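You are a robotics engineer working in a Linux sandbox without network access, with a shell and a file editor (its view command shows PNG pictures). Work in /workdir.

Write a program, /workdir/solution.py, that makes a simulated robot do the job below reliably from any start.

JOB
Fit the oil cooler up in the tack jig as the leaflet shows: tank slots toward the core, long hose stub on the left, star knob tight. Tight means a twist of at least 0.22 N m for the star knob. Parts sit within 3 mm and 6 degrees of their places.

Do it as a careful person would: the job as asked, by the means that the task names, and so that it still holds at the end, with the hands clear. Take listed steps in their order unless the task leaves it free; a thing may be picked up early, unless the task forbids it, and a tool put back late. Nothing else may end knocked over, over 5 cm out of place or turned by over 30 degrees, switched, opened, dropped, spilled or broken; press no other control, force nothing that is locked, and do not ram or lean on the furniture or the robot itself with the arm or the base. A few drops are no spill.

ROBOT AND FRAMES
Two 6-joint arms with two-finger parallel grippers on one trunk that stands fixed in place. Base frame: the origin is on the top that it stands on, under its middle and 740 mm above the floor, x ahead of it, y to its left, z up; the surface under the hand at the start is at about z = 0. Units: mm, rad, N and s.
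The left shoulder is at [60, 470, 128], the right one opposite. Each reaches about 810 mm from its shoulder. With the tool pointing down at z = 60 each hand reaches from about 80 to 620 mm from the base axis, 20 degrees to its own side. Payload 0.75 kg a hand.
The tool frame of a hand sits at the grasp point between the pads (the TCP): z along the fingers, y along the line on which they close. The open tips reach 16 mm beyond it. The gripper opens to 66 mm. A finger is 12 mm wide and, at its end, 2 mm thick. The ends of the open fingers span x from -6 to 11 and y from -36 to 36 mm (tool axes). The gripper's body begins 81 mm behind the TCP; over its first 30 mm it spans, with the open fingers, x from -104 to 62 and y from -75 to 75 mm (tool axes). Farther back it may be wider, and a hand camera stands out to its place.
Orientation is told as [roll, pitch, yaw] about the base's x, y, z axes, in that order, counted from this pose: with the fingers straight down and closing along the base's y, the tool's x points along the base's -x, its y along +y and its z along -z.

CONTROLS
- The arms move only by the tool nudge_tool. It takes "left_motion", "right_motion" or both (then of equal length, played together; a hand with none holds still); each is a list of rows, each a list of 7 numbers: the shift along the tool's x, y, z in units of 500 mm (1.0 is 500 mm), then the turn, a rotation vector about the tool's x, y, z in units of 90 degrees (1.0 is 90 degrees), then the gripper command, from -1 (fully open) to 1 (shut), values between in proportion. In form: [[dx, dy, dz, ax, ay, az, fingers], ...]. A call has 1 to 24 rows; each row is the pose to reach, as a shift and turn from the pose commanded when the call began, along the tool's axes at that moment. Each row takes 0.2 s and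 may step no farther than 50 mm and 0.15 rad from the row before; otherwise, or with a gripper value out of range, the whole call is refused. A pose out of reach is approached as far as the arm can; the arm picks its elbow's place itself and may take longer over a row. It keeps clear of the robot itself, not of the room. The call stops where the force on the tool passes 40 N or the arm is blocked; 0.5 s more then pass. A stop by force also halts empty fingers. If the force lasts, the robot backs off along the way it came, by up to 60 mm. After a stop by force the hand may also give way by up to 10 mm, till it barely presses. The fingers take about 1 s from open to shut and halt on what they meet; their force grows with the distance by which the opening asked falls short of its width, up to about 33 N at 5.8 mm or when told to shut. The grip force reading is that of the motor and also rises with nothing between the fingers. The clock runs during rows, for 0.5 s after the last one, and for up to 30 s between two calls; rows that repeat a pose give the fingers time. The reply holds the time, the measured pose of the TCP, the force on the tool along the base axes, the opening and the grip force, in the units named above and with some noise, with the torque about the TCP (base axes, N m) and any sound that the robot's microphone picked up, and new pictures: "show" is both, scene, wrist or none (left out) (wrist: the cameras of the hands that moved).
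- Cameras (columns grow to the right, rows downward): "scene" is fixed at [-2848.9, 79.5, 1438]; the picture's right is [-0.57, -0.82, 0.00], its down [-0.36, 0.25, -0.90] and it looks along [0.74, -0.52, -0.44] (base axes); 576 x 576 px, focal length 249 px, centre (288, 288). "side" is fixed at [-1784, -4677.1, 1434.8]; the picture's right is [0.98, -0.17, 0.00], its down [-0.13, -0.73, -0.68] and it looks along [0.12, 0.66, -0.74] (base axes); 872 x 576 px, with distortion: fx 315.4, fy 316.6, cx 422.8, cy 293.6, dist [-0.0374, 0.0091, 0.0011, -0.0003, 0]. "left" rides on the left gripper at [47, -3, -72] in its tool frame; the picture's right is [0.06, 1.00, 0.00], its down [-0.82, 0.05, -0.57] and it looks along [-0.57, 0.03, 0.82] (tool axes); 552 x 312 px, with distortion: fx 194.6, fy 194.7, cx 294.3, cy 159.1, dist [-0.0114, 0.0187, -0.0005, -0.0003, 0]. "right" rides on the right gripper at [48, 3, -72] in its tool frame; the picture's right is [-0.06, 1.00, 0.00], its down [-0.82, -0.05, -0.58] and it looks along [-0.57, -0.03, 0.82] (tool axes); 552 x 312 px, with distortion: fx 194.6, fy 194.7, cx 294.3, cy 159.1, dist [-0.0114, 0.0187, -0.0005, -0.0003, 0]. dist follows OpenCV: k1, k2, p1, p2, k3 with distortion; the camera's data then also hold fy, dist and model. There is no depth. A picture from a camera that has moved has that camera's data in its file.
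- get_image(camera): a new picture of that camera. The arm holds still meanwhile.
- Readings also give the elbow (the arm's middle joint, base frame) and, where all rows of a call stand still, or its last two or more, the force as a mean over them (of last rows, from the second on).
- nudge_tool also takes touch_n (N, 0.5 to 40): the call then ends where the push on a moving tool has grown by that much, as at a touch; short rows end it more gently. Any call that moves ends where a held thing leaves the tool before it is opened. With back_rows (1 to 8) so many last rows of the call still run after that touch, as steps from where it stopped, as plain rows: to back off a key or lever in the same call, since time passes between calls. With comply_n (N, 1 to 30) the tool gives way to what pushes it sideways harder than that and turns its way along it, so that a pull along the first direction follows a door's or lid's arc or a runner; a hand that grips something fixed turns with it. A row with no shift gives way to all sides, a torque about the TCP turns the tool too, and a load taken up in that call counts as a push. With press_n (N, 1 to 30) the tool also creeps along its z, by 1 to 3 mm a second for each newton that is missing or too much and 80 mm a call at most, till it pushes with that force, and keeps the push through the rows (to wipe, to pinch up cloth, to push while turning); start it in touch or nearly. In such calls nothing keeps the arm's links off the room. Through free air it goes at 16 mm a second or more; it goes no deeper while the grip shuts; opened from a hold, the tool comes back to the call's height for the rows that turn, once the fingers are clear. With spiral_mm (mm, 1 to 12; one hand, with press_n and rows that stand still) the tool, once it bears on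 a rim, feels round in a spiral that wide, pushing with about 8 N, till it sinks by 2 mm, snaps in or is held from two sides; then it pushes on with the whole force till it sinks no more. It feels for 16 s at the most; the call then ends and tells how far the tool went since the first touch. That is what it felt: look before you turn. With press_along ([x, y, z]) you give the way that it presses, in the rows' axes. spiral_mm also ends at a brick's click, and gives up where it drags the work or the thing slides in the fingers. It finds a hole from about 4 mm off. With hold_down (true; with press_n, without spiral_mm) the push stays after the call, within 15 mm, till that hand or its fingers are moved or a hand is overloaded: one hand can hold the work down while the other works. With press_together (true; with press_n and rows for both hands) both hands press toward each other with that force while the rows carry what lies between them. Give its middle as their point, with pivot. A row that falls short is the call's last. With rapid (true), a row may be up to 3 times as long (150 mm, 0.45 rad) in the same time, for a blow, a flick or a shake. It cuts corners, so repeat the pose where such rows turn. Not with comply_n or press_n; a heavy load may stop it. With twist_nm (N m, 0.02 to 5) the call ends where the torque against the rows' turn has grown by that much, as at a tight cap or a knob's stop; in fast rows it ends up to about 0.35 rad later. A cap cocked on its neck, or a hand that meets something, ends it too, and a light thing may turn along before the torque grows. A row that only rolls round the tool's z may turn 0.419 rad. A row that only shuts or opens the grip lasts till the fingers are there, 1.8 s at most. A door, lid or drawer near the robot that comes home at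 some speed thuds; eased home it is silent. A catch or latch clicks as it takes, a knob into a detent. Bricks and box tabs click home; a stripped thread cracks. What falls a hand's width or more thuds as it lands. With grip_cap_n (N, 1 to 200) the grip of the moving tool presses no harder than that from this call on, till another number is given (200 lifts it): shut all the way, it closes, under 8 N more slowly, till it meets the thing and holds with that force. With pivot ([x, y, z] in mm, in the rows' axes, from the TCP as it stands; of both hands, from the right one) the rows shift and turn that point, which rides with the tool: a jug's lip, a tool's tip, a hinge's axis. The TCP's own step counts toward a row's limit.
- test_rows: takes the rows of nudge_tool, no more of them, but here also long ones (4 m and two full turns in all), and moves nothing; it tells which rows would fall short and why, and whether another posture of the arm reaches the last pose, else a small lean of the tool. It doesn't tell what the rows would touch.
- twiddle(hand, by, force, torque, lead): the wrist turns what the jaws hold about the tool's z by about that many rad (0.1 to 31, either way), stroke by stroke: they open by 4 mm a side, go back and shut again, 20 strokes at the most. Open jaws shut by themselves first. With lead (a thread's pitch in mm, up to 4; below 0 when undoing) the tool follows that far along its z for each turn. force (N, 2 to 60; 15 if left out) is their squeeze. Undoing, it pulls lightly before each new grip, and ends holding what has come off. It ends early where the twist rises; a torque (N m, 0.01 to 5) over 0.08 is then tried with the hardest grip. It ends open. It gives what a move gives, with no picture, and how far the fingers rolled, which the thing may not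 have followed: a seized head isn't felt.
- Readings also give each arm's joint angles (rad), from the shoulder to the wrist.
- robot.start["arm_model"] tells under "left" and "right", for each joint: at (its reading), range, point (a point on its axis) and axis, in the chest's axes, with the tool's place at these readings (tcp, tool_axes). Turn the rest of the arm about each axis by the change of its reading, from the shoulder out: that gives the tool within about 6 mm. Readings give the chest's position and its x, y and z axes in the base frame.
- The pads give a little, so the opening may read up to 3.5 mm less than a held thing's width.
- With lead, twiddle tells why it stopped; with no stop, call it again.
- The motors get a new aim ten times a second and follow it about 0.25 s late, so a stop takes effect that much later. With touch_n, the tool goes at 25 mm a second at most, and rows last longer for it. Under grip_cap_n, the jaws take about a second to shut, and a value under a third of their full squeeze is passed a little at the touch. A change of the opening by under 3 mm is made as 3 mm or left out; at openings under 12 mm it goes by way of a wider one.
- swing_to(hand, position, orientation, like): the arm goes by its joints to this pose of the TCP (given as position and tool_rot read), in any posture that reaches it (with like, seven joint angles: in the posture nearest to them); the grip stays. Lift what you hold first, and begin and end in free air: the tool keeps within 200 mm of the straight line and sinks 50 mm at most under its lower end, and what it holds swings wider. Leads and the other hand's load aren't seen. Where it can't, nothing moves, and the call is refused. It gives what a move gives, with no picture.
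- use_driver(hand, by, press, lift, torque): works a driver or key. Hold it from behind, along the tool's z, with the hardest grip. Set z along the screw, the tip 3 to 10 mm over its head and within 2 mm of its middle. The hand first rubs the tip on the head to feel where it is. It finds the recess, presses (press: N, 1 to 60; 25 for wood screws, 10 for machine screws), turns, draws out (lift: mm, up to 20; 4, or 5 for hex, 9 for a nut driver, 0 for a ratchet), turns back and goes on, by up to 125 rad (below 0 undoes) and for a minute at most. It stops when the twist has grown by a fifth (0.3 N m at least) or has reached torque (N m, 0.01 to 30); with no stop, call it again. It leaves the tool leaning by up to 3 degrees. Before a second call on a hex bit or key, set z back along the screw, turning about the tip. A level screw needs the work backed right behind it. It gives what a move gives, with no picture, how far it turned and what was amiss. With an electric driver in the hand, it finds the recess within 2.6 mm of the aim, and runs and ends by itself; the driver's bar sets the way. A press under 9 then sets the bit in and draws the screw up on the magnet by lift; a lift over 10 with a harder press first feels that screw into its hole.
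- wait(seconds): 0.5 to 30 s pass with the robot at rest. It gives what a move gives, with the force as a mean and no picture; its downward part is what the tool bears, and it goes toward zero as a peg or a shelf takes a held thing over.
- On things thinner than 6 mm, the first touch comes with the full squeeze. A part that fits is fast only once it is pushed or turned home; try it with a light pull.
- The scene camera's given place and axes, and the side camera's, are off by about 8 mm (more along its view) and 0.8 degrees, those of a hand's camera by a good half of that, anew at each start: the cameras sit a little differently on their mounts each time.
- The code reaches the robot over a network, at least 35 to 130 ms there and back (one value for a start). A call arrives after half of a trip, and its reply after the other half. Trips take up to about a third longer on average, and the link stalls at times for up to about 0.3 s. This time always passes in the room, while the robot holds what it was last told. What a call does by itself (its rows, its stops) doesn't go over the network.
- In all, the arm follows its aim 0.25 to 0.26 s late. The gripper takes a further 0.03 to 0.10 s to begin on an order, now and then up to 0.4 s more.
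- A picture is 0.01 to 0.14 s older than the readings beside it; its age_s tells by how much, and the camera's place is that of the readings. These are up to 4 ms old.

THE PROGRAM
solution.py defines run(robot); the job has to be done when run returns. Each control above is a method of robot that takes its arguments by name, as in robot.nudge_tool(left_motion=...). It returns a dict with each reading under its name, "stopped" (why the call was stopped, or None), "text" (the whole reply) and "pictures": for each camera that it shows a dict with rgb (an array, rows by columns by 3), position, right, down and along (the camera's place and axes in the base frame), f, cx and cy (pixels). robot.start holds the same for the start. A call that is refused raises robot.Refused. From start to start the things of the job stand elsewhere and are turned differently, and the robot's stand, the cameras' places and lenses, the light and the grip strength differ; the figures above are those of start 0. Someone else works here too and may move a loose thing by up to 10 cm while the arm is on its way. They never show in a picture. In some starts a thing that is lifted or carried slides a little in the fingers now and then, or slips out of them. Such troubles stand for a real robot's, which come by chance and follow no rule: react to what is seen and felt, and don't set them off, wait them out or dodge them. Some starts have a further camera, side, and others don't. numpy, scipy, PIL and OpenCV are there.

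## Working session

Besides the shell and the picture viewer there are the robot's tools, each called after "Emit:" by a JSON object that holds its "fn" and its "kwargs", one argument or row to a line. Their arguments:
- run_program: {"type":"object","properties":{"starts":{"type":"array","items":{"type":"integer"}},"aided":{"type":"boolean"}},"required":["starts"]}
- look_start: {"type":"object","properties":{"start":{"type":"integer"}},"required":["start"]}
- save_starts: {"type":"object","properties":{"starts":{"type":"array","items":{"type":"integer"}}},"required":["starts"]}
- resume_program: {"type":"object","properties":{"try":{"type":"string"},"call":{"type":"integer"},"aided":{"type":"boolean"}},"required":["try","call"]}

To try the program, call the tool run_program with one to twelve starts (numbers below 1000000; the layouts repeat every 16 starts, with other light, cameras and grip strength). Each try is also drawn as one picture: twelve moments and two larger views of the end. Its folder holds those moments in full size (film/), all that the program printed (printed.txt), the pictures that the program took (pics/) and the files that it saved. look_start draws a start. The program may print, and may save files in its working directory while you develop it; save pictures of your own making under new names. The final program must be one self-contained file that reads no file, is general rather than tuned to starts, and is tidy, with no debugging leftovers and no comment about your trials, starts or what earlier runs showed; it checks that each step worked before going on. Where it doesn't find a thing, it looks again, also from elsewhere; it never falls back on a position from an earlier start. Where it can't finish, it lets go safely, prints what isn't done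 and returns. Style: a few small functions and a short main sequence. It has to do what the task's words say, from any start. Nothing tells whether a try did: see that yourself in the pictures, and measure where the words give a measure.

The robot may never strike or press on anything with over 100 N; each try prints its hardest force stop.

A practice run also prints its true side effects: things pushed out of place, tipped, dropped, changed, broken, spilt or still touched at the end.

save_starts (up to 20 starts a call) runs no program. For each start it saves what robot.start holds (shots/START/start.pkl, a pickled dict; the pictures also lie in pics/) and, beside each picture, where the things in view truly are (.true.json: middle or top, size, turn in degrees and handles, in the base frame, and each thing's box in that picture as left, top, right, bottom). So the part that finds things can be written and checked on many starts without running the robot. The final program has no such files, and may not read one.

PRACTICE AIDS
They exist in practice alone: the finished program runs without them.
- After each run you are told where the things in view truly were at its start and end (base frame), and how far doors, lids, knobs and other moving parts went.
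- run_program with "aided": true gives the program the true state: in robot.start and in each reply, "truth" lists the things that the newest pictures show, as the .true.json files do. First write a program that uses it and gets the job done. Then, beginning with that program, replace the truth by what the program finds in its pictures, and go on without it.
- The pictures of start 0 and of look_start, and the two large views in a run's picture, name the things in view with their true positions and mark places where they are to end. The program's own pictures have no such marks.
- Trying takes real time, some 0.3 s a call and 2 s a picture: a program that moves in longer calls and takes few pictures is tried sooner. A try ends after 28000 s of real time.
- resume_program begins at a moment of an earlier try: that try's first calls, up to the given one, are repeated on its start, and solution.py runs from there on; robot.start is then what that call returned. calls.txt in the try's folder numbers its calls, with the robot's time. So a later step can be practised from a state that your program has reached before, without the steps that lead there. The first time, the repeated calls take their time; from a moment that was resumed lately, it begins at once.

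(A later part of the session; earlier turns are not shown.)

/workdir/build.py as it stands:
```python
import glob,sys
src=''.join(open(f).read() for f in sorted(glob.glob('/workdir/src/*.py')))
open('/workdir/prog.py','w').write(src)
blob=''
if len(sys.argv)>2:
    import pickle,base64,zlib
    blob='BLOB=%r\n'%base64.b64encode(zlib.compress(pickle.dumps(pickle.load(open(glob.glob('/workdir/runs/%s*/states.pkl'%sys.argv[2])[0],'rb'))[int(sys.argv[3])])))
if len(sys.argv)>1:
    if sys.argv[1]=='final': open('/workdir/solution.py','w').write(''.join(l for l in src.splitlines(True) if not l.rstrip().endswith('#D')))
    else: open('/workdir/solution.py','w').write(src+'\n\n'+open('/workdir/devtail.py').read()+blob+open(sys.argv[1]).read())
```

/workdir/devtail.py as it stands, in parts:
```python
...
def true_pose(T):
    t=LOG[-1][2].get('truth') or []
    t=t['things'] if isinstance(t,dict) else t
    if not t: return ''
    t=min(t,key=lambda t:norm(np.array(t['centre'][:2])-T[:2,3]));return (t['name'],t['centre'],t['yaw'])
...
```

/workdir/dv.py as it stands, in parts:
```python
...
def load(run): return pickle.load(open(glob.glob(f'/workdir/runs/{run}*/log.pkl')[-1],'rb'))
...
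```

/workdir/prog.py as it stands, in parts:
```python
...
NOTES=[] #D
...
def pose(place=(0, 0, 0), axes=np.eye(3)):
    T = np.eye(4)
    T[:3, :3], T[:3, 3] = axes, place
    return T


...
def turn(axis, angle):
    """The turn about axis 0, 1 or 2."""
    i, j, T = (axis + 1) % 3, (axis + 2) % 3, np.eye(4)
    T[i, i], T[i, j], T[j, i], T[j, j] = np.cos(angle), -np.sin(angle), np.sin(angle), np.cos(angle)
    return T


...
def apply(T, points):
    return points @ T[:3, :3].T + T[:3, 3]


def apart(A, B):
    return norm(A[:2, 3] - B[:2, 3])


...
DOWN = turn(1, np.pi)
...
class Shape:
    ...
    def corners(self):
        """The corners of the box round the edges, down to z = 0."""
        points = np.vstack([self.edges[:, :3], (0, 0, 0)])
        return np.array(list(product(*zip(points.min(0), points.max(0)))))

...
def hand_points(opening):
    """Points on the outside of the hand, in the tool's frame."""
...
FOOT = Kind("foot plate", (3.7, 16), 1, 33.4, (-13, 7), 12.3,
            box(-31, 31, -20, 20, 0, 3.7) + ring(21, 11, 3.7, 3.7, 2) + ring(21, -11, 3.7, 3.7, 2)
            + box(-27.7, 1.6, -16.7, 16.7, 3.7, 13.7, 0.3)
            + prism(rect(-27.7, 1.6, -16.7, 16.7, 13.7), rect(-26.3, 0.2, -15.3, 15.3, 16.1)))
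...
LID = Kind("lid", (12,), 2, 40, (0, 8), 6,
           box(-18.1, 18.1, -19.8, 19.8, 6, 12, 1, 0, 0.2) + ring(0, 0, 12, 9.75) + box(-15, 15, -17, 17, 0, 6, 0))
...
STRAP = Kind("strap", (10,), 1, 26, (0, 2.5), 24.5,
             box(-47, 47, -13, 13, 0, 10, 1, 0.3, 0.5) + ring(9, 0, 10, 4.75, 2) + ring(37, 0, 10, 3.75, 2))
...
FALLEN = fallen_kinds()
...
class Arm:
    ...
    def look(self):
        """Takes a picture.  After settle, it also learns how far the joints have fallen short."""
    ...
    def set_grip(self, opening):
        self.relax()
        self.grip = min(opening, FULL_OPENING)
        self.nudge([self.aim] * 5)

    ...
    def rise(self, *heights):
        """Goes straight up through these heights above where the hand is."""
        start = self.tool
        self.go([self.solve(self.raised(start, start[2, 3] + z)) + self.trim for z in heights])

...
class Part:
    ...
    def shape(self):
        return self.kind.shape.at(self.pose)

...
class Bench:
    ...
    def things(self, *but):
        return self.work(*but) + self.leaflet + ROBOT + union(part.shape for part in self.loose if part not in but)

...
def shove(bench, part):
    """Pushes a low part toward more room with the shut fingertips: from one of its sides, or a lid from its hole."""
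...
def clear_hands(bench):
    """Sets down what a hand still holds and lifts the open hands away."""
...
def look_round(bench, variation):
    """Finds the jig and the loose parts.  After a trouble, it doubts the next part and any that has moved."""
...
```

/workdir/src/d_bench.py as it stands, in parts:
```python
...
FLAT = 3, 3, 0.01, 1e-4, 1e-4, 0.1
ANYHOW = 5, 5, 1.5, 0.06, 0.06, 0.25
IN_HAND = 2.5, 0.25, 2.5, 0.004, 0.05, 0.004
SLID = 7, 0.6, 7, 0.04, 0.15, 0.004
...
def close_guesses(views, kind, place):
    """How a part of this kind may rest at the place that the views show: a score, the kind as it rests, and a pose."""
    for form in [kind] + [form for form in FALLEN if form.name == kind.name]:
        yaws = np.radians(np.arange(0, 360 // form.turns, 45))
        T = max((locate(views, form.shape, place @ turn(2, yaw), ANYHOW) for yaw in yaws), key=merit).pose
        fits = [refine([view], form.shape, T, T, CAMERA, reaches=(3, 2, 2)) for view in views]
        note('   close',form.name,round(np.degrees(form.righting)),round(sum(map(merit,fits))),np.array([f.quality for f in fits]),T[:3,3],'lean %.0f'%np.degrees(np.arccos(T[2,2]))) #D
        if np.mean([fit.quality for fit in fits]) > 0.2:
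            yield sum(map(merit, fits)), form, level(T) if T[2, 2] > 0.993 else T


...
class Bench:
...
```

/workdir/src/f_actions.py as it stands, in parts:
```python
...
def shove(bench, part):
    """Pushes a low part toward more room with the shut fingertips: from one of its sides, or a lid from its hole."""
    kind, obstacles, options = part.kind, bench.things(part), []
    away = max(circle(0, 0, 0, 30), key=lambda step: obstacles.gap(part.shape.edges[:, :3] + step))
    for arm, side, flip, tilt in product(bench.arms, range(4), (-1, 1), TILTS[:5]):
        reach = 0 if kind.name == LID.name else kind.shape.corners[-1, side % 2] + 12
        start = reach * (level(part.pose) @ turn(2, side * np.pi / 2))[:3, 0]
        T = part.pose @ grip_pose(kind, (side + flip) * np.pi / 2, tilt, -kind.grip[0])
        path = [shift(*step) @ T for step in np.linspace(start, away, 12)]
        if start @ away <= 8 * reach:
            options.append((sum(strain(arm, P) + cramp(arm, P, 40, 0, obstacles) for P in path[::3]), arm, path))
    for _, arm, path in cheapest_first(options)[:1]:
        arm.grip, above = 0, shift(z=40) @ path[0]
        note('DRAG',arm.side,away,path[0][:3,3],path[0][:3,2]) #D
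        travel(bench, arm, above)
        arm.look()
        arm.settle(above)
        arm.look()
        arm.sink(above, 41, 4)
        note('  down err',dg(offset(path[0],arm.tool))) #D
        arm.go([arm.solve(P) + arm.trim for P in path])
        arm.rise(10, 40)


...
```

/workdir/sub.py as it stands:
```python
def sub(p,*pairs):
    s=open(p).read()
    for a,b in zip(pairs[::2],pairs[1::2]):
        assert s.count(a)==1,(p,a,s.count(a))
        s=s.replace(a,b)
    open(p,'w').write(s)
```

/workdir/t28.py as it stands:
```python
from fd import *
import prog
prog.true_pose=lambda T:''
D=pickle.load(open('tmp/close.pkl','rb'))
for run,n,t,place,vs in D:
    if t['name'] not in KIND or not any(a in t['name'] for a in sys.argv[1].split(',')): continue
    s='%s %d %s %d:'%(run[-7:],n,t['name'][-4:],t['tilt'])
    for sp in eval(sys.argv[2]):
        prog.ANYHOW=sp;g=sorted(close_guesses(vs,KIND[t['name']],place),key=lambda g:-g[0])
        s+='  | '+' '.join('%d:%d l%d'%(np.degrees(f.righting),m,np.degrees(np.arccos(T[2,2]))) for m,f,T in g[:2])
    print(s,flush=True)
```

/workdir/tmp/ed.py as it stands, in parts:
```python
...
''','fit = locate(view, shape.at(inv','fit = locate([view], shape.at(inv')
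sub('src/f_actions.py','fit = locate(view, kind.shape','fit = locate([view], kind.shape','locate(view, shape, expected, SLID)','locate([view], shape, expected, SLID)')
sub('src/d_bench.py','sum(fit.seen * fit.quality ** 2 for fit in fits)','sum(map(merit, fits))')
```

```bash
cd /workdir && export OMP_NUM_THREADS=1 OPENBLAS_NUM_THREADS=1 && grep -n -A6 "DRAG" runs/028_start19/notes.txt | cut -c1-220 | head -20; grep -n -A6 "DRAG" runs/037_start44/notes.txt | cut -c1-220 | head -20; time timeout 560 python3 t28.py lid,knob "[(5,5,1.5,.06,.06,.25),(5,5,2.5,.12,.12,.25)]"
```

```text
4:#39 DRAG left [25.  0.  0.] [353.35 117.3   18.89] [-0.26  0.   -0.97]
5-#41   route (12, np.int64(110), False)
6-#47   down err [ 1.7 -1.5  1.7  0.2  0.2 -0.3]
7-#49 TROUBLE there was no room to take the strap
8-#89 follow [np.float64(0.4576134084268897), np.float64(0.213414794284444)] [-0.1 -0.  -0.  -0.   0.   0. ]
9-#89 found strap 0.64 [362.  18.]
10-#89 found star knob 0.46 [ 204. -170.]
11:#89 DRAG left [25.  0.  0.] [371.29  75.1   18.89] [-0.26  0.04 -0.97]
12-#91   route (12, np.int64(110), False)
13-#97   down err [ 1.  -0.8  2.2  0.1  0.  -0.3]
14-#99 TROUBLE there was no room to take the strap
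15-#139 follow [np.float64(0.4729402879106383), np.float64(0.2078275733118357)] [ 0.3  0.  -0.  -0.   0.  -0.1]
16-#139 found strap 0.71 [366. -24.]
17-#139 found star knob 0.45 [ 204. -170.]
18:#139 DRAG right [25.  0.  0.] [357.39 -81.93  17.08] [-0.25  0.07 -0.97]
19-#140   route (12, np.int64(110), False)
20-#146   down err [ 1.4  1.3  1.6  0.1  0.2 -0.3]
21-#148 TROUBLE there was no room to take the strap
22-#187 follow [np.float64(0.47671529173393035), np.float64(0.4758171249963352)] [-0.4 -0.1 -0.  -0.   0.   0. ]
23-#187 found strap 0.74 [372.  24.]
188:#203 DRAG right [25.98 15.    0.  ] [ 313.04 -154.62   16.5 ] [ 0.  0. -1.]
189-#205   route (12, np.int64(110), False)
190-#211   down err [-0.5  2.1  0.7 -0.1  0.2  0.4]
191-#213 PLAN stand foot plate 118 right 30.70 tilt -44 [ 157.98 -188.51   34.93]
192-#215   route (12, np.int64(125), False)
193-#216 spot foot plate right q 0.77 170 moved [-0.2  0.9  1.4 -0.   0.  -0.1] at [ 284.32 -383.63    1.4 ] ('foot plate', [281.0, -387.0, 8.0], 164.0)
194-#216   err [-1.1  1.1  3.   0.4  0.5 -0.1] trim [ -3. -15.  -7. -12.   5.   7.]
--
364:#388 DRAG right [15.   25.98  0.  ] [ 387.29 -192.56   16.5 ] [ 0.  0. -1.]
365-#389   route (12, np.int64(125), False)
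366-#395   down err [ 0.1  1.7  0.2 -0.   0.2  0.2]
367-#397 PLAN stand foot plate 118 right 34.42 tilt -44 [ 123.33 -109.13   34.94]
368-#399   route (12, np.int64(125), False)
369-#400 spot foot plate right q 0.79 170 moved [ 0.1  1.   1.4 -0.  -0.  -0.4] at [ 313.78 -379.01    1.39] ('foot plate', [310.0, -382.0, 8.0], 162.0)
370-#400   err [ 0.3  1.7  0.3 -0.4 -0.2 -0.5] trim [-1. -4. -3. -1.  4. -4.]
--
451:#506 DRAG right [30.  0.  0.] [ 329.65 -150.4    16.5 ] [ 0.  0. -1.]
452-#508   route (12, np.int64(110), False)
453-#514   down err [-0.3  1.5  1.1 -0.3  0.3  0.4]
454-#555 follow [np.float64(0.5418658921484889), np.float64(0.5415563714350279)] [-0.1  0.1  0.   0.  -0.  -0.1]
start20 235  lid 29:  | 106:68 l6 0:32 l7  | 0:107 l23 106:53 l18
start20 284  lid 29:  | 0:77 l18 106:60 l0  | 0:103 l22 106:65 l0
start20 550 knob 180:  | 100:93 l0 0:32 l0  | 100:93 l0 0:32 l0
start20 785 knob 60:  | 59:78 l0  | 90:90 l28 59:87 l0
start20 864 knob 0:  | 0:86 l0  | 0:85 l0
start30 268  lid 163:  | 106:180 l9 0:108 l14  | 106:193 l10 0:122 l17
start30 313  lid 163:  | 106:164 l8 0:111 l14  | 106:284 l15 0:133 l17
start30 358  lid 163:  | 106:154 l7 0:98 l14  | 106:187 l12 0:122 l16
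start35 499 knob 60:  | 59:79 l0 100:19 l0  | 59:79 l0 90:33 l19
start35 585 knob 0:  | 0:90 l0  | 0:90 l0
start21 176  lid 180:  | 106:160 l0 0:116 l0  | 106:156 l0 0:116 l0
start21 301  lid 0:  | 0:121 l0 106:71 l0  | 0:122 l0 106:73 l0
start44 156  lid 180:  | 106:518 l0 0:184 l0  | 106:523 l0 0:184 l0
start44 165 knob 180:  | 100:83 l0 0:36 l0  | 100:82 l0 0:39 l0
start44 361 knob 60:  | 59:84 l0 90:25 l12  | 59:84 l0 90:33 l19
start44 370  lid 180:  | 106:495 l0 0:221 l0  | 106:495 l0 0:220 l0
start44 478 knob 0:  | 0:79 l0 59:19 l0  | 0:74 l0 59:18 l14
start44 487  lid 180:  | 106:466 l0 0:176 l0  | 106:461 l0 0:176 l0
start44 563  lid 180:  | 106:426 l0 0:168 l0  | 106:426 l0 0:168 l0
start44 662  lid 0:  | 0:208 l0 106:67 l0  | 0:207 l0 106:77 l0
real	3m26.001s
user	3m20.002s
sys	0m5.794s
```

```bash
cd /workdir && python3 - <<'E'
from sub import sub
sub('src/d_bench.py',
'''ANYHOW = 5, 5, 1.5, 0.06, 0.06, 0.25
''','''LYING = 5, 5, 1.5, 0.06, 0.06, 0.25
LEANING = 5, 5, 2.5, 0.12, 0.12, 0.25       # a flat part may lean on the edge of something
''',
'''    for form in [kind] + [form for form in FALLEN if form.name == kind.name]:
''','''    spread = LEANING if kind.levels[-1] < 20 else LYING
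    for form in [kind] + [form for form in FALLEN if form.name == kind.name]:
''',
'''place @ turn(2, yaw), ANYHOW)''','''place @ turn(2, yaw), spread)''')
E
cat > x_shove.py <<'E'
@dev
def run(robot):
    b=Bench(robot);clear_hands(b);look_round(b,0)
    for kind in (LID,FOOT,STRAP):
        part=next(p for p in b.loose if p.kind is kind)
        before=part.pose[:2,3].copy()
        try: shove(b,part)
        except Trouble as e: print('trouble',e)
        arm=min(b.arms,key=lambda a:apart(a.tool,part.pose));arm.set_grip(66);arm.rise(20,40);arm.look()
        print(kind.name,before,[n for n in NOTES if 'DRAG' in n][-1:],true_pose(part.pose))
E
python3 build.py x_shove.py
```

```text
(no output)
```

Emit:
{"fn": "run_program", "kwargs": {
  "starts": [21,25],
  "aided": true
}}

```text
start 21: the program ran to its end; ended at 144 s after 80 calls; force stops 0; side effects: none; picture: runs/040_start21/film.png
truly, at the start (base frame, mm): small core middle [526.0, 297.0, 43.0], turned -60.0 degrees; hold-down strap middle [505.0, 30.0, 5.0], turned -80.0 degrees; foot plate middle [402.0, 116.0, 8.0], turned 31.0 degrees; slotted tank middle [405.0, 264.0, 38.0], turned -96.0 degrees; slotted tank middle [464.0, -271.0, 38.0], turned 71.0 degrees; long hose stub middle [252.0, 379.0, 22.0], turned 111.0 degrees; star knob middle [365.0, -333.0, 14.0], turned -93.0 degrees; short bar middle [355.0, -685.0, 5.0], turned 0.0 degrees; graphite block middle [423.0, -730.0, 5.0], turned -90.0 degrees; narrow fin middle [407.0, -495.0, 5.0], turned -90.0 degrees; short bar middle [355.0, -775.0, 5.0], turned 0.0 degrees; pressure bar middle [496.0, -730.0, 5.0], turned -90.0 degrees; wide fin middle [332.0, -495.0, 5.0], turned -90.0 degrees; brazing fixture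 middle [260.0, -730.0, 47.0], turned -90.0 degrees; long bar middle [460.0, -495.0, 5.0], turned -90.0 degrees; tack jig middle [271.0, 50.0, 61.0], turned -90.0 degrees
truly, at the end (base frame, mm): small core middle [526.0, 297.0, 43.0], turned -60.0 degrees; hold-down strap middle [569.0, 38.0, 5.0], turned -103.0 degrees; foot plate middle [402.0, 116.0, 8.0], turned 31.0 degrees; slotted tank middle [405.0, 264.0, 38.0], turned -96.0 degrees; foot plate middle [289.0, -238.0, 8.0], turned 26.0 degrees; slotted tank middle [464.0, -271.0, 38.0], turned 71.0 degrees; tank lid middle [571.0, -58.0, 6.0], turned 72.0 degrees; long hose stub middle [252.0, 379.0, 22.0], turned 111.0 degrees; short threaded boss middle [196.0, -211.0, 12.0], turned 89.0 degrees; star knob middle [365.0, -333.0, 14.0], turned -93.0 degrees; leaflet middle [724.0, -4.0, 133.0], turned -88.0 degrees; tack jig middle [271.0, 50.0, 61.0], turned -90.0 degrees; wide fin middle [247.0, -495.0, 5.0], turned -90.0 degrees; wide fin middle [332.0, -495.0, 5.0], turned -90.0 degrees; narrow fin middle [407.0, -495.0, 5.0], turned -90.0 degrees; long bar middle [460.0, -495.0, 5.0], turned -90.0 degrees
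lid [234.36 494.58] ['#38 DRAG left [25.98 15.    0.  ] [237.29 496.49  23.  ] [ 0.  0. -1.]'] ('tank lid', [258.0, 504.0, 6.0], -147.0)
foot plate [ 288.88 -235.79] ['#51 DRAG right [25.98 15.    0.  ] [ 278.11 -205.46   22.  ] [-0. -0. -1.]'] ('foot plate', [289.0, -238.0, 8.0], 26.0)
strap [507.21  31.08] ['#65 DRAG left [15.   25.98  0.  ] [448.97  21.62  18.9 ] [ 0.04 -0.26 -0.97]'] ('hold-down strap', [569.0, 38.0, 5.0], -103.0)
t None calls 81 cpu 38

start 25: the program ran to its end; ended at 145 s after 79 calls; force stops 0; side effects: none; picture: runs/040_start25/film.png
truly, at the start (base frame, mm): small core middle [511.0, 368.0, 43.0], turned 76.0 degrees; hold-down strap middle [327.0, -168.0, 5.0], turned -68.0 degrees; foot plate middle [367.0, 208.0, 8.0], turned 16.0 degrees; slotted tank middle [340.0, 425.0, 38.0], turned -22.0 degrees; tank lid middle [363.0, 21.0, 6.0], turned -52.0 degrees; foot plate middle [482.0, -29.0, 8.0], turned -59.0 degrees; slotted tank middle [361.0, -80.0, 38.0], turned -153.0 degrees; short threaded boss middle [275.0, -93.0, 12.0], turned 94.0 degrees; star knob middle [290.0, -280.0, 14.0], turned 149.0 degrees; tack jig middle [221.0, 100.0, 61.0], turned -90.0 degrees; leaflet middle [675.0, 78.0, 133.0], turned -89.0 degrees
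truly, at the end (base frame, mm): small core middle [511.0, 368.0, 43.0], turned 76.0 degrees; hold-down strap middle [350.0, -197.0, 5.0], turned -68.0 degrees; foot plate middle [422.0, 218.0, 8.0], turned 17.0 degrees; slotted tank middle [340.0, 425.0, 38.0], turned -22.0 degrees; tank lid middle [363.0, 21.0, 6.0], turned -52.0 degrees; foot plate middle [482.0, -29.0, 8.0], turned -59.0 degrees; slotted tank middle [361.0, -80.0, 38.0], turned -153.0 degrees; short threaded boss middle [275.0, -93.0, 12.0], turned 94.0 degrees; star knob middle [290.0, -280.0, 14.0], turned 149.0 degrees; narrow fin middle [357.0, -445.0, 5.0], turned -90.0 degrees; wide fin middle [282.0, -445.0, 5.0], turned -90.0 degrees; long bar middle [410.0, -445.0, 5.0], turned -90.0 degrees; long bar middle [455.0, -445.0, 5.0], turned -90.0 degrees; tack jig middle [221.0, 100.0, 61.0], turned -90.0 degrees; leaflet middle [675.0, 78.0, 133.0], turned -89.0 degrees
lid [ 164.37 -307.56] ['#38 DRAG right [ 0. 30.  0.] [ 163.72 -304.12   23.  ] [ 0.  0. -1.]'] ('tank lid', [162.0, -284.0, 6.0], 10.0)
foot plate [366.   211.61] ['#51 DRAG left [30.  0.  0.] [325.78 196.02  22.  ] [-0.  0. -1.]'] ('foot plate', [422.0, 218.0, 8.0], 17.0)
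strap [ 328.8  -165.59] ['#65 DRAG right [ 25.98 -15.     0.  ] [ 322.47 -141.16   17.5 ] [-0. -0. -1.]'] ('hold-down strap', [350.0, -197.0, 5.0], -68.0)
t None calls 80 cpu 38
```

```bash
cd /workdir && python3 - <<'E'
from sub import sub
sub('src/f_actions.py',
'''    kind, obstacles, options = part.kind, bench.things(part), []
    away =''','''    hole, obstacles, options = part.kind.name == LID.name, bench.things(part), []
    kind = part.kind._replace(grip=(0, part.kind.grip[1] if hole else 2.5))
    away =''',
'''        reach = 0 if kind.name == LID.name else kind.shape.corners[-1, side % 2] + 12
''','''        reach = 0 if hole else kind.shape.corners[-1, side % 2] + 8 + 0.4 * kind.levels[-1]
''',
'''tilt, -kind.grip[0])''','''tilt)''')
E
python3 build.py x_job.py
```

```text
(no output)
```

Emit:
{"fn": "run_program", "kwargs": {
  "starts": [25,30,41,26],
  "aided": true
}}

```text
start 25: the program ran to its end; ended at 1889 s after 1043 calls; force stops 0; side effects: none; picture: runs/041_start25/film.png
truly, at the start (base frame, mm): small core middle [511.0, 368.0, 43.0], turned 76.0 degrees; hold-down strap middle [327.0, -168.0, 5.0], turned -68.0 degrees; foot plate middle [367.0, 208.0, 8.0], turned 16.0 degrees; slotted tank middle [340.0, 425.0, 38.0], turned -22.0 degrees; tank lid middle [363.0, 21.0, 6.0], turned -52.0 degrees; foot plate middle [482.0, -29.0, 8.0], turned -59.0 degrees; slotted tank middle [361.0, -80.0, 38.0], turned -153.0 degrees; short threaded boss middle [275.0, -93.0, 12.0], turned 94.0 degrees; star knob middle [290.0, -280.0, 14.0], turned 149.0 degrees; tack jig middle [221.0, 100.0, 61.0], turned -90.0 degrees; leaflet middle [675.0, 78.0, 133.0], turned -89.0 degrees
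truly, at the end (base frame, mm): small core middle [198.0, 100.0, 55.0], turned -90.0 degrees; hold-down strap middle [327.0, -168.0, 5.0], turned -68.0 degrees; foot plate middle [199.0, 212.0, 20.0], turned 90.0 degrees; slotted tank middle [199.0, 199.0, 54.0], turned 90.0 degrees; foot plate middle [198.0, -12.0, 20.0], turned -90.0 degrees; slotted tank middle [198.0, 0.0, 54.0], turned -90.0 degrees; long hose stub middle [250.0, 449.0, 12.0], turned -160.0 degrees; wide fin middle [197.0, -445.0, 5.0], turned -90.0 degrees; wide fin middle [282.0, -445.0, 5.0], turned -90.0 degrees; narrow fin middle [357.0, -445.0, 5.0], turned -90.0 degrees; long bar middle [410.0, -445.0, 5.0], turned -90.0 degrees; short bar middle [305.0, -635.0, 5.0], turned 0.0 degrees; long bar middle [455.0, -445.0, 5.0], turned -90.0 degrees; brazing fixture middle [210.0, -680.0, 47.0], turned -90.0 degrees; graphite block middle [373.0, -680.0, 5.0], turned -90.0 degrees; short bar middle [305.0, -725.0, 5.0], turned 0.0 degrees
Trouble: the right arm does not reach far enough.
#286 DROPPED long hose stub False [([259.0, 452.0, 12.0], 96)]
Trouble: dropped on purpose.
Trouble: the left arm does not reach far enough.
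Trouble: the fingers did not close round the long hose stub.
Trouble: the left arm does not reach far enough.
Trouble: the left arm does not reach far enough.
Trouble: the left arm does not reach far enough.
Trouble: the left arm does not reach far enough.
Trouble: the left arm does not reach far enough.
Trouble: the left arm does not reach far enough.
Trouble: the left arm does not reach far enough.
Trouble: the left arm does not reach far enough.
Trouble: the left arm does not reach far enough.
Trouble: the left arm does not reach far enough.
Trouble: the left arm does not reach far enough.
Trouble: the left arm does not reach far enough.
Not done: fitting a long hose stub, fitting a short boss, fitting a strap, fitting a star knob, tightening the star knob.
t 1889.0 calls 1044 cpu 380

start 30: the program ran to its end; ended at 2122 s after 1115 calls; force stops 0; side effects: none; picture: runs/041_start30/film.png
truly, at the start (base frame, mm): small core middle [527.0, 447.0, 43.0], turned 136.0 degrees; hold-down strap middle [385.0, -4.0, 5.0], turned 160.0 degrees; foot plate middle [110.0, 31.0, 8.0], turned -116.0 degrees; slotted tank middle [292.0, 249.0, 38.0], turned 4.0 degrees; tank lid middle [446.0, 140.0, 6.0], turned -159.0 degrees; foot plate middle [488.0, -72.0, 8.0], turned 47.0 degrees; slotted tank middle [336.0, -215.0, 38.0], turned 39.0 degrees; tank lid middle [422.0, -195.0, 6.0], turned 62.0 degrees; star knob middle [306.0, -292.0, 14.0], turned -173.0 degrees; tack jig middle [271.0, 50.0, 61.0], turned -90.0 degrees; leaflet middle [690.0, 24.0, 133.0], turned -91.0 degrees
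truly, at the end (base frame, mm): small core middle [248.0, 50.0, 55.0], turned 90.0 degrees; hold-down strap middle [281.0, 51.0, 103.0], turned -90.0 degrees; foot plate middle [249.0, 162.0, 20.0], turned 91.0 degrees; slotted tank middle [249.0, 149.0, 54.0], turned 90.0 degrees; tank lid middle [249.0, 149.0, 92.0], turned 90.0 degrees; foot plate middle [248.0, -61.0, 20.0], turned -90.0 degrees; slotted tank middle [248.0, -48.0, 54.0], turned -90.0 degrees; tank lid middle [248.0, -48.0, 92.0], turned -90.0 degrees; long hose stub middle [250.0, 149.0, 112.0], turned 48.0 degrees; short threaded boss middle [248.0, -48.0, 102.0], turned 124.0 degrees; star knob middle [290.0, 50.0, 122.0], turned 106.0 degrees; wide fin middle [247.0, -495.0, 5.0], turned -90.0 degrees; wide fin middle [332.0, -495.0, 5.0], turned -90.0 degrees; narrow fin middle [407.0, -495.0, 5.0], turned -90.0 degrees; long bar middle [460.0, -495.0, 5.0], turned -90.0 degrees; long bar middle [505.0, -495.0, 5.0], turned -90.0 degrees
#221 DROPPED lid True [([249.0, 148.0, 92.0], 0), ([345.0, -38.0, 16.0], 18)]
Trouble: dropped on purpose.
Trouble: the lid is not where it was seen.
Trouble: the lid had fallen over.
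Trouble: the lid had fallen over.
Trouble: the lid has left the hand.
#556 DROPPED long hose stub False [([118.0, 274.0, 12.0], 96)]
Trouble: dropped on purpose.
Trouble: the long hose stub has left the hand.
Trouble: the long hose stub had fallen over.
Trouble: the strap has left the hand.
#890 DROPPED star knob False [([324.0, -239.0, 15.0], 60)]
Trouble: dropped on purpose.
Trouble: the star knob had fallen over.
The oil cooler is fitted up and the star knob is tight.
t 2122.1 calls 1116 cpu 334

start 41: the program ran to its end; ended at 1907 s after 1027 calls; force stops 0; side effects: none; picture: runs/041_start41/film.png
truly, at the start (base frame, mm): small core middle [511.0, 368.0, 43.0], turned 76.0 degrees; hold-down strap middle [327.0, -168.0, 5.0], turned -68.0 degrees; foot plate middle [367.0, 208.0, 8.0], turned 16.0 degrees; slotted tank middle [340.0, 425.0, 38.0], turned -22.0 degrees; tank lid middle [363.0, 21.0, 6.0], turned -52.0 degrees; foot plate middle [482.0, -29.0, 8.0], turned -59.0 degrees; slotted tank middle [361.0, -80.0, 38.0], turned -153.0 degrees; long hose stub middle [207.0, 477.0, 22.0], turned -153.0 degrees; short threaded boss middle [275.0, -93.0, 12.0], turned 94.0 degrees; star knob middle [290.0, -280.0, 14.0], turned 149.0 degrees; tack jig middle [221.0, 100.0, 61.0], turned -90.0 degrees; leaflet middle [675.0, 78.0, 133.0], turned -89.0 degrees
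truly, at the end (base frame, mm): small core middle [198.0, 99.0, 55.0], turned -90.0 degrees; hold-down strap middle [327.0, -168.0, 5.0], turned -68.0 degrees; slotted tank middle [199.0, 199.0, 54.0], turned 91.0 degrees; foot plate middle [198.0, -12.0, 20.0], turned -90.0 degrees; slotted tank middle [197.0, 1.0, 54.0], turned -90.0 degrees; short threaded boss middle [345.0, -64.0, 13.0], turned -169.0 degrees; star knob middle [290.0, -280.0, 14.0], turned 149.0 degrees; wide fin middle [197.0, -445.0, 5.0], turned -90.0 degrees; wide fin middle [282.0, -445.0, 5.0], turned -90.0 degrees; narrow fin middle [357.0, -445.0, 5.0], turned -90.0 degrees; long bar middle [410.0, -445.0, 5.0], turned -90.0 degrees; long bar middle [455.0, -445.0, 5.0], turned -90.0 degrees; brazing fixture middle [210.0, -680.0, 47.0], turned -90.0 degrees; graphite block middle [373.0, -680.0, 5.0], turned -90.0 degrees; short bar middle [305.0, -725.0, 5.0], turned 0.0 degrees; pressure bar middle [446.0, -680.0, 5.0], turned -90.0 degrees
#189 DROPPED lid True [([305.0, 25.0, 12.0], 29), ([161.0, -309.0, 6.0], 0)]
Trouble: dropped on purpose.
Trouble: the left arm does not reach far enough.
#377 DROPPED short boss False [([259.0, -89.0, 13.0], 59)]
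Trouble: dropped on purpose.
Trouble: the short boss had fallen over.
Trouble: the short boss is not where it was seen.
Trouble: the short boss is not where it was seen.
Trouble: the short boss is not where it was seen.
Trouble: the short boss is not where it was seen.
Trouble: the short boss is not where it was seen.
Trouble: the short boss is not where it was seen.
Trouble: the short boss is not where it was seen.
Trouble: the short boss is not where it was seen.
Trouble: the short boss is not where it was seen.
Trouble: the short boss is not where it was seen.
Trouble: the short boss is not where it was seen.
Trouble: the short boss is not where it was seen.
Not done: fitting a short boss, fitting a strap, fitting a star knob, tightening the star knob.
t 1907.2 calls 1028 cpu 366

start 26: the program ran to its end; ended at 1488 s after 784 calls; force stops 0; side effects: none; picture: runs/041_start26/film.png
truly, at the start (base frame, mm): small core middle [458.0, 251.0, 43.0], turned 17.0 degrees; hold-down strap middle [460.0, -49.0, 5.0], turned 126.0 degrees; foot plate middle [348.0, 97.0, 8.0], turned -163.0 degrees; slotted tank middle [215.0, 430.0, 38.0], turned -22.0 degrees; tank lid middle [337.0, 316.0, 6.0], turned -94.0 degrees; foot plate middle [381.0, -200.0, 8.0], turned 43.0 degrees; slotted tank middle [363.0, -71.0, 38.0], turned 92.0 degrees; tank lid middle [358.0, 24.0, 6.0], turned 47.0 degrees; long hose stub middle [8.0, 159.0, 22.0], turned -143.0 degrees; short threaded boss middle [289.0, -256.0, 12.0], turned 42.0 degrees; star knob middle [256.0, -171.0, 14.0], turned -88.0 degrees; tack jig middle [221.0, 100.0, 61.0], turned -90.0 degrees; leaflet middle [687.0, 106.0, 133.0], turned -88.0 degrees
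truly, at the end (base frame, mm): small core middle [198.0, 100.0, 55.0], turned -90.0 degrees; hold-down strap middle [232.0, 101.0, 103.0], turned -90.0 degrees; slotted tank middle [198.0, 199.0, 54.0], turned 90.0 degrees; tank lid middle [199.0, 199.0, 92.0], turned -90.0 degrees; foot plate middle [197.0, -11.0, 20.0], turned -89.0 degrees; slotted tank middle [197.0, 2.0, 54.0], turned -90.0 degrees; tank lid middle [196.0, 2.0, 92.0], turned -90.0 degrees; long hose stub middle [198.0, 198.0, 112.0], turned 29.0 degrees; short threaded boss middle [196.0, 1.0, 102.0], turned 101.0 degrees; star knob middle [240.0, 100.0, 122.0], turned 61.0 degrees; wide fin middle [282.0, -445.0, 5.0], turned -90.0 degrees; wide fin middle [197.0, -445.0, 5.0], turned -90.0 degrees; narrow fin middle [357.0, -445.0, 5.0], turned -90.0 degrees; long bar middle [410.0, -445.0, 5.0], turned -90.0 degrees; short bar middle [305.0, -635.0, 5.0], turned 0.0 degrees; long bar middle [455.0, -445.0, 5.0], turned -90.0 degrees
Trouble: the lid is not where it was seen.
Trouble: the lid has left the hand.
#342 DROPPED long hose stub False [([-3.0, 236.0, 12.0], 96)]
Trouble: dropped on purpose.
Trouble: the long hose stub had fallen over.
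#548 DROPPED star knob False [([370.0, -204.0, 15.0], 60)]
Trouble: dropped on purpose.
Trouble: the star knob had fallen over.
The oil cooler is fitted up and the star knob is tight.
t 1488.0 calls 785 cpu 212
```

```bash
cd /workdir && grep -n -B7 "TROUBLE" runs/041_start25/notes.txt | cut -c1-250 | head -75
```

```text
137-#195   held q 0.63 0.64 111 [ 0.1 -0.  -0.2  0.  -0.6 -0.1] w 39.10 scene q 0.54 555 [-0.5 -0.9  0.5 -0.4 -0.  -0. ] EST lid [-1.   0.4 -0.6]
138-#195 SEATED lid [-0.8 -1.1 -0.6 -0.2  1.1 -0.1] 1.38 ('slotted tank', [199.0, 199.0, 54.0], 90.0)
139-#199 FINAL lid q 0.68 [-0.3 -1.1  0.2 -0.4  1.5  0.1] 1.17 ('slotted tank', [199.0, 199.0, 54.0], 90.0)
140-#202   route (12, np.int64(110), False)
141-#203 spot lid right q 0.71 111 moved [-1.3  0.4  0.1  0.   0.1 -0.2] at [ 162.51 -307.83    0.06] ('tank lid', [161.0, -309.0, 6.0], 11.0)
142-#203   err [ 4.5 -3.1  2.3  0.7  0.8  0.6] trim [ 10. -12. -11.  32.  18. -25.]
143-#204    [204 nudge_tool] None ["right hand out of reach, approached as far as the arm can: row 4 (row 4: the arm would meet the robot's body; short by 7.0 mm and 0.035 rad)"]
144:#204 TROUBLE the right arm does not reach far enough
--
176-#275   route (12, np.int64(110), False)
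177-#276 spot long hose stub left q 0.62 81 moved [ 1.1 -0.  -0.9 -0.   0.2 -0. ] at [207.4  480.84  -0.93] ('long hose stub', [207.0, 477.0, 22.0], -153.0)
178-#276   err [ 1.6  1.  -0.8 -0.  -0.6 -0.4] trim [ -1. -13.  -6.  -2.   2.   0.]
179-#278   down err [-0.6  0.6 -0.6 -0.  -0.2 -0.1]
180-#280   width 17.10 18.80 [-0.7  0.6 -0.7  0.1 -0.2 -0.1]
181-#282   route (12, np.int64(140), False)
182-#286 DROPPED long hose stub False [([259.0, 452.0, 12.0], 96)]
183:#286 TROUBLE dropped on purpose
--
195-#332    close long hose stub 100 9 [0.17 0.16 0.1 ] [258.41 462.72  -2.49] lean 3
196-#332 found long hose stub 96 45.06 [258.12 455.89] ('long hose stub', [259.0, 452.0, 12.0], -159.0)
197-#332 PLAN stand long hose stub 96 left 36.53 tilt -44 [336.98 342.61  23.23]
198-#333   route (12, np.int64(140), False)
199-#334 spot long hose stub left q 0.34 117 moved [ 1.6  0.5 -0.2 -0.  -0.1 -0.9] at [257.02 457.14  -0.18] ('long hose stub', [259.0, 452.0, 12.0], -159.0)
200-#334   err [ 1.4 -0.5  1.4  0.3  0.1 -0.5] trim [  1. -14.  -7.  -2.   7.  -4.]
201-#336    [336 nudge_tool] None ["left hand out of reach, approached as far as the arm can: row 2 (row 2: the arm would meet the robot's body; short by 4.0 mm and 0.0 rad)"]
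202:#336 TROUBLE the left arm does not reach far enough
--
219-#386   err [-1.6 11.3 -1.4  1.7 -0.3 -1.9] trim [ -4. -26.  -3.  13.   9.  -7.]
220-#388 spot long hose stub left q 0.30 117 moved [ 0.3  4.9 -0.  -0.   0.1  1.6] at [257.25 451.33  -0.5 ] ('long hose stub', [259.0, 452.0, 12.0], -159.0)
221-#388   err [ 0.2 -6.  -0.  -1.2 -0.2  1.1] trim [ -3. -25.  -3.  14.   9.  -6.]
222-#390 spot long hose stub left q 0.24 101 moved [ 1.2 -9.7 -0.1  0.   0.  16.4] at [248.98 446.04  -0.62] ('long hose stub', [259.0, 452.0, 12.0], -159.0)
223-#390   err [ -0.2   3.9   0.4 -11.5   0.   11.7] trim [ -1. -24.  -7.  13.  10.  -0.]
224-#394   down err [-0.1  0.6 -0.3  0.1 -0.1  0.4]
225-#396   width 23.90 19 [ 0.4  0.1 -0.4  0.3  0.   0.7]
226:#396 TROUBLE the fingers did not close round the long hose stub
--
238-#443    close long hose stub 100 13 [0.22 0.14 0.14] [251.68 461.63  -1.69] lean 3
239-#443 found long hose stub 96 43.12 [249.11 453.39] ('long hose stub', [250.0, 449.0, 12.0], -160.0)
240-#443 PLAN stand long hose stub 96 left 40.76 tilt 46 [337.97 342.78  23.2 ]
241-#445   route (12, np.int64(140), False)
242-#446 spot long hose stub left q 0.36 149 moved [ 2.3  0.1 -0.9 -0.   0.1 -0.3] at [248.25 455.53  -0.94] ('long hose stub', [250.0, 449.0, 12.0], -160.0)
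243-#446   err [-0.6 -0.8  1.4  0.4  0.5 -0.3] trim [ -2. -26. -12.   0.  11.   2.]
244-#448    [448 nudge_tool] None ["left hand out of reach, approached as far as the arm can: row 2 (row 2: the arm would meet the robot's body; short by 5.0 mm and 0.0 rad)"]
245:#448 TROUBLE the left arm does not reach far enough
--
259-#494 PLAN stand long hose stub 96 left 47.23 tilt -44 [337.12 342.7   23.19]
260-#495   route (12, np.int64(140), False)
261-#496 spot long hose stub left q 0.30 116 moved [ 1.   0.9 -0.1 -0.  -0.1 -0.6] at [248.05 454.49  -0.12] ('long hose stub', [250.0, 449.0, 12.0], -160.0)
262-#496   err [-1.5  4.9  3.9 -0.7 -0.8 -0.2] trim [ -1. -32. -22.   4.  18.  -2.]
263-#498 spot long hose stub left q 0.37 116 moved [-0.2 -0.1 -0.2 -0.  -0.1 -1.2] at [248.23 454.31  -0.33] ('long hose stub', [250.0, 449.0, 12.0], -160.0)
264-#498   err [-0.2  1.   0.6  0.8  0.2 -1.2] trim [ -1. -34. -23.   5.  19.  -1.]
265-#500    [500 nudge_tool] None ["left hand out of reach, approached as far as the arm can: row 2 (row 2: the arm would meet the robot's body; short by 4.0 mm and 0.0 rad)"]
266:#500 TROUBLE the left arm does not reach far enough
--
280-#546 PLAN stand long hose stub 96 left 50.14 tilt 46 [338.01 342.66  23.18]
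281-#548   route (12, np.int64(140), False)
282-#549 spot long hose stub left q 0.36 149 moved [ 1.7  0.1 -0.9 -0.   0.1  1.7] at [248.54 455.37  -0.89] ('long hose stub', [250.0, 449.0, 12.0], -160.0)
283-#549   err [ 0.8 -7.2  4.9  3.5  1.1  1.5] trim [ -3. -45. -25.   8.  23.   0.]
284-#551 spot long hose stub left q 0.40 149 moved [-0.   0.3 -0.4 -0.   0.2 -0.7] at [248.23 455.25  -1.26] ('long hose stub', [250.0, 449.0, 12.0], -160.0)
285-#551   err [ 0.8  0.2  0.4 -0.8  0.5 -0.6] trim [ -4. -44. -29.   9.  31.  -1.]
286-#553    [553 nudge_tool] None ["left hand out of reach, approached as far as the arm can: row 2 (row 2: the arm would meet the robot's body; short by 4.0 mm and 0.0 rad)"]
287:#553 TROUBLE the left arm does not reach far enough
--
301-#600 PLAN stand long hose stub 96 left 76.88 tilt -44 [337.86 342.76  23.16]
302-#601   route (12, np.int64(140), False)
303-#602 spot long hose stub left q 0.26 111 moved [ 1.2  0.3 -0.2 -0.  -0.2 -0.3] at [248.56 454.75  -0.2 ] ('long hose stub', [250.0, 449.0, 12.0], -160.0)
304-#602   err [-2.4  6.9  5.2 -1.4 -0.7 -0.1] trim [ -7. -53. -37.  15.  34.  -2.]
305-#604 spot long hose stub left q 0.37 117 moved [-0.3  0.5 -0.2 -0.  -0.  -0.9] at [248.21 454.35  -0.36] ('long hose stub', [250.0, 449.0, 12.0], -160.0)
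306-#604   err [-2.1 -0.2 -0.5  0.7 -0.3 -0.4] trim [-10. -54. -38.  12.  39.  -8.]
307-#606    [606 nudge_tool] None ["left hand out of reach, approached as far as the arm can: row 2 (row 2: the arm would meet the robot's body; short by 5.0 mm and 0.0 rad)"]
308:#606 TROUBLE the left arm does not reach far enough
--
324-#656 spot long hose stub left q 0.34 149 moved [ 2.6  0.3 -0.8 -0.   0.1  1. ] at [248.17 456.03  -0.8 ] ('long hose stub', [250.0, 449.0, 12.0], -160.0)
325-#656   err [ 1.5 -6.5  6.5  2.7  1.6  1.1] trim [  2. -56. -40.  18.  46.   4.]
326-#658 spot long hose stub left q 0.42 149 moved [-1.   0.2 -0.4 -0.   0.3  0. ] at [248.28 455.05  -1.24] ('long hose stub', [250.0, 449.0, 12.0], -160.0)
```

```bash
cd /workdir && grep -n -B7 "TROUBLE" runs/041_start41/notes.txt | cut -c1-250 | sed -n 9,64p
```

```text
--
177-#281 SEATED lid [-0.6 -0.4 -0.7  0.1 -0.6 -0.2] 0.68 ('slotted tank', [197.0, 1.0, 54.0], -90.0)
178-#285 FINAL lid q 0.66 [-0.5 -0.4 -1.   0.6 -0.8 -0.2] 0.68 ('slotted tank', [197.0, 1.0, 54.0], -90.0)
179-#285 PLAN long hose stub left 26.99 tilt 0 [198.67 201.76  90.  ]
180-#288   route (12, np.int64(110), False)
181-#289 spot long hose stub left q 0.62 88 moved [-1.   0.4 -1.3  0.   0.3 -0. ] at [205.26 480.96  -1.31] ('long hose stub', [207.0, 477.0, 22.0], -153.0)
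182-#289   err [ 1.5 -1.2 -1.2 -0.2  0.5 -0.1] trim [-12.  -6. -12.   0.   5. -13.]
183-#291    [291 nudge_tool] None ["left hand out of reach, approached as far as the arm can: row 2 (row 2: the arm would meet the robot's body; short by 5.0 mm and 0.0 rad)"]
184:#291 TROUBLE the left arm does not reach far enough
--
219-#365   err [ 1.4  1.6 -1.4 -0.5  0.2 -0.2] trim [ -6.  -4.  -4. -10.   6.   8.]
220-#367 spot short boss right q 0.75 64 moved [-0.1 -0.1 -0.1 -0.   0.   0. ] at [276.43 -91.47  -0.11] ('short threaded boss', [275.0, -93.0, 12.0], 94.0)
221-#367   err [ 0.4  0.2 -0.7  0.   0.  -0.1] trim [-5. -3. -3. -9.  5.  8.]
222-#369   down err [ 0.1  0.6 -0.1  0.2 -0.1 -0.1]
223-#371   width 25.00 26 [-0.   0.2 -0.2  0.4 -0.1  0.1]
224-#373   route (12, np.int64(140), False)
225-#377 DROPPED short boss False [([259.0, -89.0, 13.0], 59)]
226:#377 TROUBLE dropped on purpose
--
242-#424   err [ 0.7  3.7 -1.3 -0.2  0.4  0.3] trim [ -6.  -7.   0.   7.   1. -12.]
243-#426 spot short boss right q 0.26 124 moved [-0.   0.2  0.   0.  -0.   0. ] at [258.11 -86.88   0.03] ('short threaded boss', [259.0, -89.0, 13.0], -49.0)
244-#426   err [ 1.1 -0.2 -0.2 -0.   0.2 -0.1] trim [ -6.  -7.   1.   8.  -0. -11.]
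245-#428   down err [ 1.1 -0.7  0.4  0.2 -0.2 -0.3]
246-#430   width 28.50 26 [ 2.3  0.3  1.4  0.  -0.1 -0.6]
247-#432   route (12, np.int64(185), False)
248-#433   held q 0.17 0.20 141 [ 1.4 -0.1 -3.2  0.  -1.3  0. ] w 28.50
249:#438 TROUBLE the short boss had fallen over
--
258-#484    close short boss 0 8 [0.15 0.22 0.23] [345.28 -62.43  -2.34] lean 1
259-#484    close short boss 90 13 [0.13 0.24 0.25] [347.87 -63.99  -1.59] lean 0
260-#484    close short boss 100 13 [0.16 0.19 0.22] [344.55 -61.59  -0.11] lean 5
261-#484 found short boss 90 12.99 [347.87 -63.99] ('short threaded boss', [345.0, -64.0, 13.0], -169.0)
262-#484 PLAN stand short boss 90 left 25.52 tilt -44 [372.78 -57.13  11.95]
263-#487   route (12, np.int64(110), False)
264-#488 spot short boss left q 0.17 92 moved [  2.4   7.3  -0.   -0.    0.  -12.1] at [341.46 -59.67  -0.03] ('short threaded boss', [345.0, -64.0, 13.0], -169.0)
265:#488 TROUBLE the short boss is not where it was seen
--
276-#533    close short boss 100 13 [0.19 0.18 0.21] [345.23 -61.63   0.1 ] lean 6
277-#533 found short boss 90 14.83 [347.9 -63.9] ('short threaded boss', [345.0, -64.0, 13.0], -169.0)
278-#533 PLAN stand short boss 90 left 26.48 tilt 46 [372.55 -57.06  11.94]
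279-#536   route (12, np.int64(110), False)
280-#537 spot short boss left q 0.24 98 moved [ 1.1  2.3  0.1 -0.  -0.  10.5] at [346.09 -62.14   0.09] ('short threaded boss', [345.0, -64.0, 13.0], -169.0)
281-#537   err [0.2 1.3 2.4 7.7 0.2 7.3] trim [  1. -14. -34.  18.   9. -22.]
282-#539 spot short boss left q 0.20 114 moved [-0.2  0.2  0.  -0.  -0.   0.6] at [345.85 -62.28   0.09] ('short threaded boss', [345.0, -64.0, 13.0], -169.0)
283:#539 TROUBLE the short boss is not where it was seen
--
292-#584    close short boss 0 7 [0.14 0.2  0.23] [345.24 -62.2   -2.17] lean 1
293-#584    close short boss 90 15 [0.16 0.28 0.22] [347.56 -63.44  -1.34] lean 1
294-#584    close short boss 100 14 [0.21 0.21 0.19] [344.5  -61.66   0.05] lean 6
295-#584 found short boss 90 14.53 [347.56 -63.44] ('short threaded boss', [345.0, -64.0, 13.0], -169.0)
296-#584 PLAN stand short boss 90 left 35.79 tilt -44 [372.8  -56.99  11.93]
297-#587   route (12, np.int64(110), False)
298-#588 spot short boss left q 0.16 91 moved [  3.9   7.9  -0.   -0.    0.  -12.6] at [340.71 -57.89  -0.  ] ('short threaded boss', [345.0, -64.0, 13.0], -169.0)
299:#588 TROUBLE the short boss is not where it was seen
--
309-#633    close short boss 90 16 [0.19 0.27 0.25] [347.91 -63.51  -1.48] lean 1
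```

```bash
cd /workdir && export OMP_NUM_THREADS=1 OPENBLAS_NUM_THREADS=1 && cat > t29d.py <<'E'
import pickle,glob,numpy as np
from prog import *
np.set_printoptions(suppress=True,linewidth=200,precision=2)
for f in ['runs/041_start25/log.pkl','runs/041_start41/log.pkl']:
    L=pickle.load(open(f,'rb'));c=0
    for i,(n,k,o) in enumerate(L):
        if 'body' not in o['text']: continue
        side='left' if 'left_motion' in k else 'right';s=1 if side=='left' else -1
        sh=np.array([60,470*s,128.])
        T=pose(o[side+'_position'],Rotation.from_euler('xyz',o[side+'_tool_rot']).as_matrix())@DOWN
        P=apply(T,hand_points(round(o[side+'_grip_width'])));r=[]
        for z in (100,130,160,190):
            low=P[P[:,2]<z];r.append(round(norm(low[:,:2]-sh[:2],axis=1).min()))
        print(i,side,T[:3,3],'z',T[:3,2],'x',T[:3,0],r,'wrist',T[:3,3]-200*T[:3,2],o[side+'_joint angles'],o[side+'_elbow'])
        c+=1
        if c>4: break
E
python3 t29d.py; python3 - <<'E'
import pickle
d=pickle.load(open('/workdir/shots/9/start.pkl','rb'));print(d['arm_model']['left'])
E
```

```text
204 right [ 153.1 -313.7   53.6] z [ 0.64  0.1  -0.77] x [0.75 0.14 0.64] [76, 67, 67, 67] wrist [  26.04 -334.29  206.67] [1.813, -0.407, 0.0, 2.803, -0.857, 1.016, -0.941] [74.9, -531.9, 427.1]
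336 left [262.1 477.5  51. ] z [ 0.35 -0.63 -0.7 ] x [ 0.29 -0.63  0.72] [107, 106, 106, 106] wrist [192.94 603.44 190.12] [-0.787, -0.154, 0.0, 2.67, 0.88, 1.108, 0.621] [69.0, 479.0, 434.0]
448 left [255.5 471.7  54.1] z [ 0.31 -0.68 -0.67] x [-0.22  0.63 -0.74] [105, 104, 103, 103] wrist [194.37 607.16 187.94] [-0.794, -0.133, 0.0, 2.662, 0.852, 1.166, -2.574] [73.0, 484.0, 433.0]
500 left [255.  474.2  50.9] z [ 0.27 -0.66 -0.7 ] x [ 0.22 -0.66  0.72] [108, 106, 106, 106] wrist [200.54 606.85 190.32] [-0.771, -0.131, 0.0, 2.646, 0.817, 1.15, 0.586] [73.8, 484.1, 433.1]
553 left [255.2 471.3  54.3] z [ 0.31 -0.68 -0.66] x [-0.23  0.62 -0.75] [104, 103, 102, 102] wrist [192.6  607.06 187.15] [-0.801, -0.131, 0.0, 2.665, 0.859, 1.169, -2.573] [74.0, 483.8, 432.8]
291 left [204.8 470.4  60.8] z [ 0.01 -0.05 -1.  ] x [ 0.85  0.53 -0.02] [108, 106, 49, 48] wrist [203.64 480.26 260.55] [-0.07, -0.583, 0.0, 2.681, 0.058, 1.04, -2.688] [-55.1, 461.8, 411.0]
{'at': [0.85591, -0.04747, 0.0, 1.36014, 0.00052, 1.84324, 0.85242], 'range': [[-3.05433, 3.05433], [-1.81514, 1.22173], [0.0, 0.0], [0.03491, 3.10669], [-3.05433, 3.05433], [-1.8326, 2.19911], [-3.05433, 3.05433]], 'point': [[60.0, 470.0, -48.0], [60.0, 470.0, 0.0], [60.0, 470.0, 0.0], [89.6, 435.8, 302.5], [216.4, 289.8, 353.6], [279.8, 216.8, 379.1], [278.8, 217.9, 274.4]], 'axis': [[0.0, 0.0, -1.0], [0.7551, 0.6556, 0.0], [0.0, 0.0, 0.0], [0.7551, 0.6556, 0.0], [-0.6339, 0.7301, -0.2553], [0.7552, 0.6555, -0.0006], [0.0098, -0.0104, 0.9999]], 'slides': [False, False, False, False, False, False, False], 'tcp': [277.9, 218.9, 179.4], 'tool_axes': [[-1.0, 0.0027, 0.009], [0.0028, 0.9999, 0.0104], [-0.009, 0.0104, -0.9999]]}
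```

```bash
cd /workdir && ls runs/041_start41/film | head -20; cat crop.py | head -20; ls runs/041_start41/ | grep -n "v4[0-9]" | head
```

```text
00_0s.png
01_80s.png
02_127s.png
03_205s.png
04_286s.png
05_452s.png
06_634s.png
07_932s.png
08_1096s.png
09_1359s.png
10_1594s.png
11_1907s.png
import sys,cv2,glob,numpy as np,pickle
# crop.py run x0 x1 y0 y1 scale n... raw crops with gamma
run=glob.glob('/workdir/runs/%s*'%sys.argv[1])[0];x0,x1,y0,y1,sc=map(int,sys.argv[2:7]);log=pickle.load(open(run+'/log.pkl','rb'));ims=[]
for n in sys.argv[7:]:
    if n[0]=='v': im=cv2.resize(cv2.imread('%s/v%03d.jpg'%(run,int(n[1:])))[2*y0:2*y1,2*x0:2*x1],None,fx=sc/2,fy=sc/2,interpolation=cv2.INTER_CUBIC)
    else:
        im=list(log[int(n)][2]['pictures'].values())[0]['rgb'][y0:y1,x0:x1,::-1]
        im=cv2.resize((255*(im/max(np.percentile(im,99),1)).clip(0,1)**.6).astype(np.uint8),None,fx=sc,fy=sc,interpolation=cv2.INTER_CUBIC)
    cv2.putText(im,n,(5,20),0,0.7,(0,255,255),2);ims.append(im)
c=max(1,1500//ims[0].shape[1]);c=min(c,len(ims))
while len(ims)%c:ims.append(ims[0]*0)
cv2.imwrite('/workdir/tmp/m.png',np.vstack([np.hstack(ims[i:i+c]) for i in range(0,len(ims),c)]))
72:v424.jpg
73:v426.jpg
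74:v488.jpg
```

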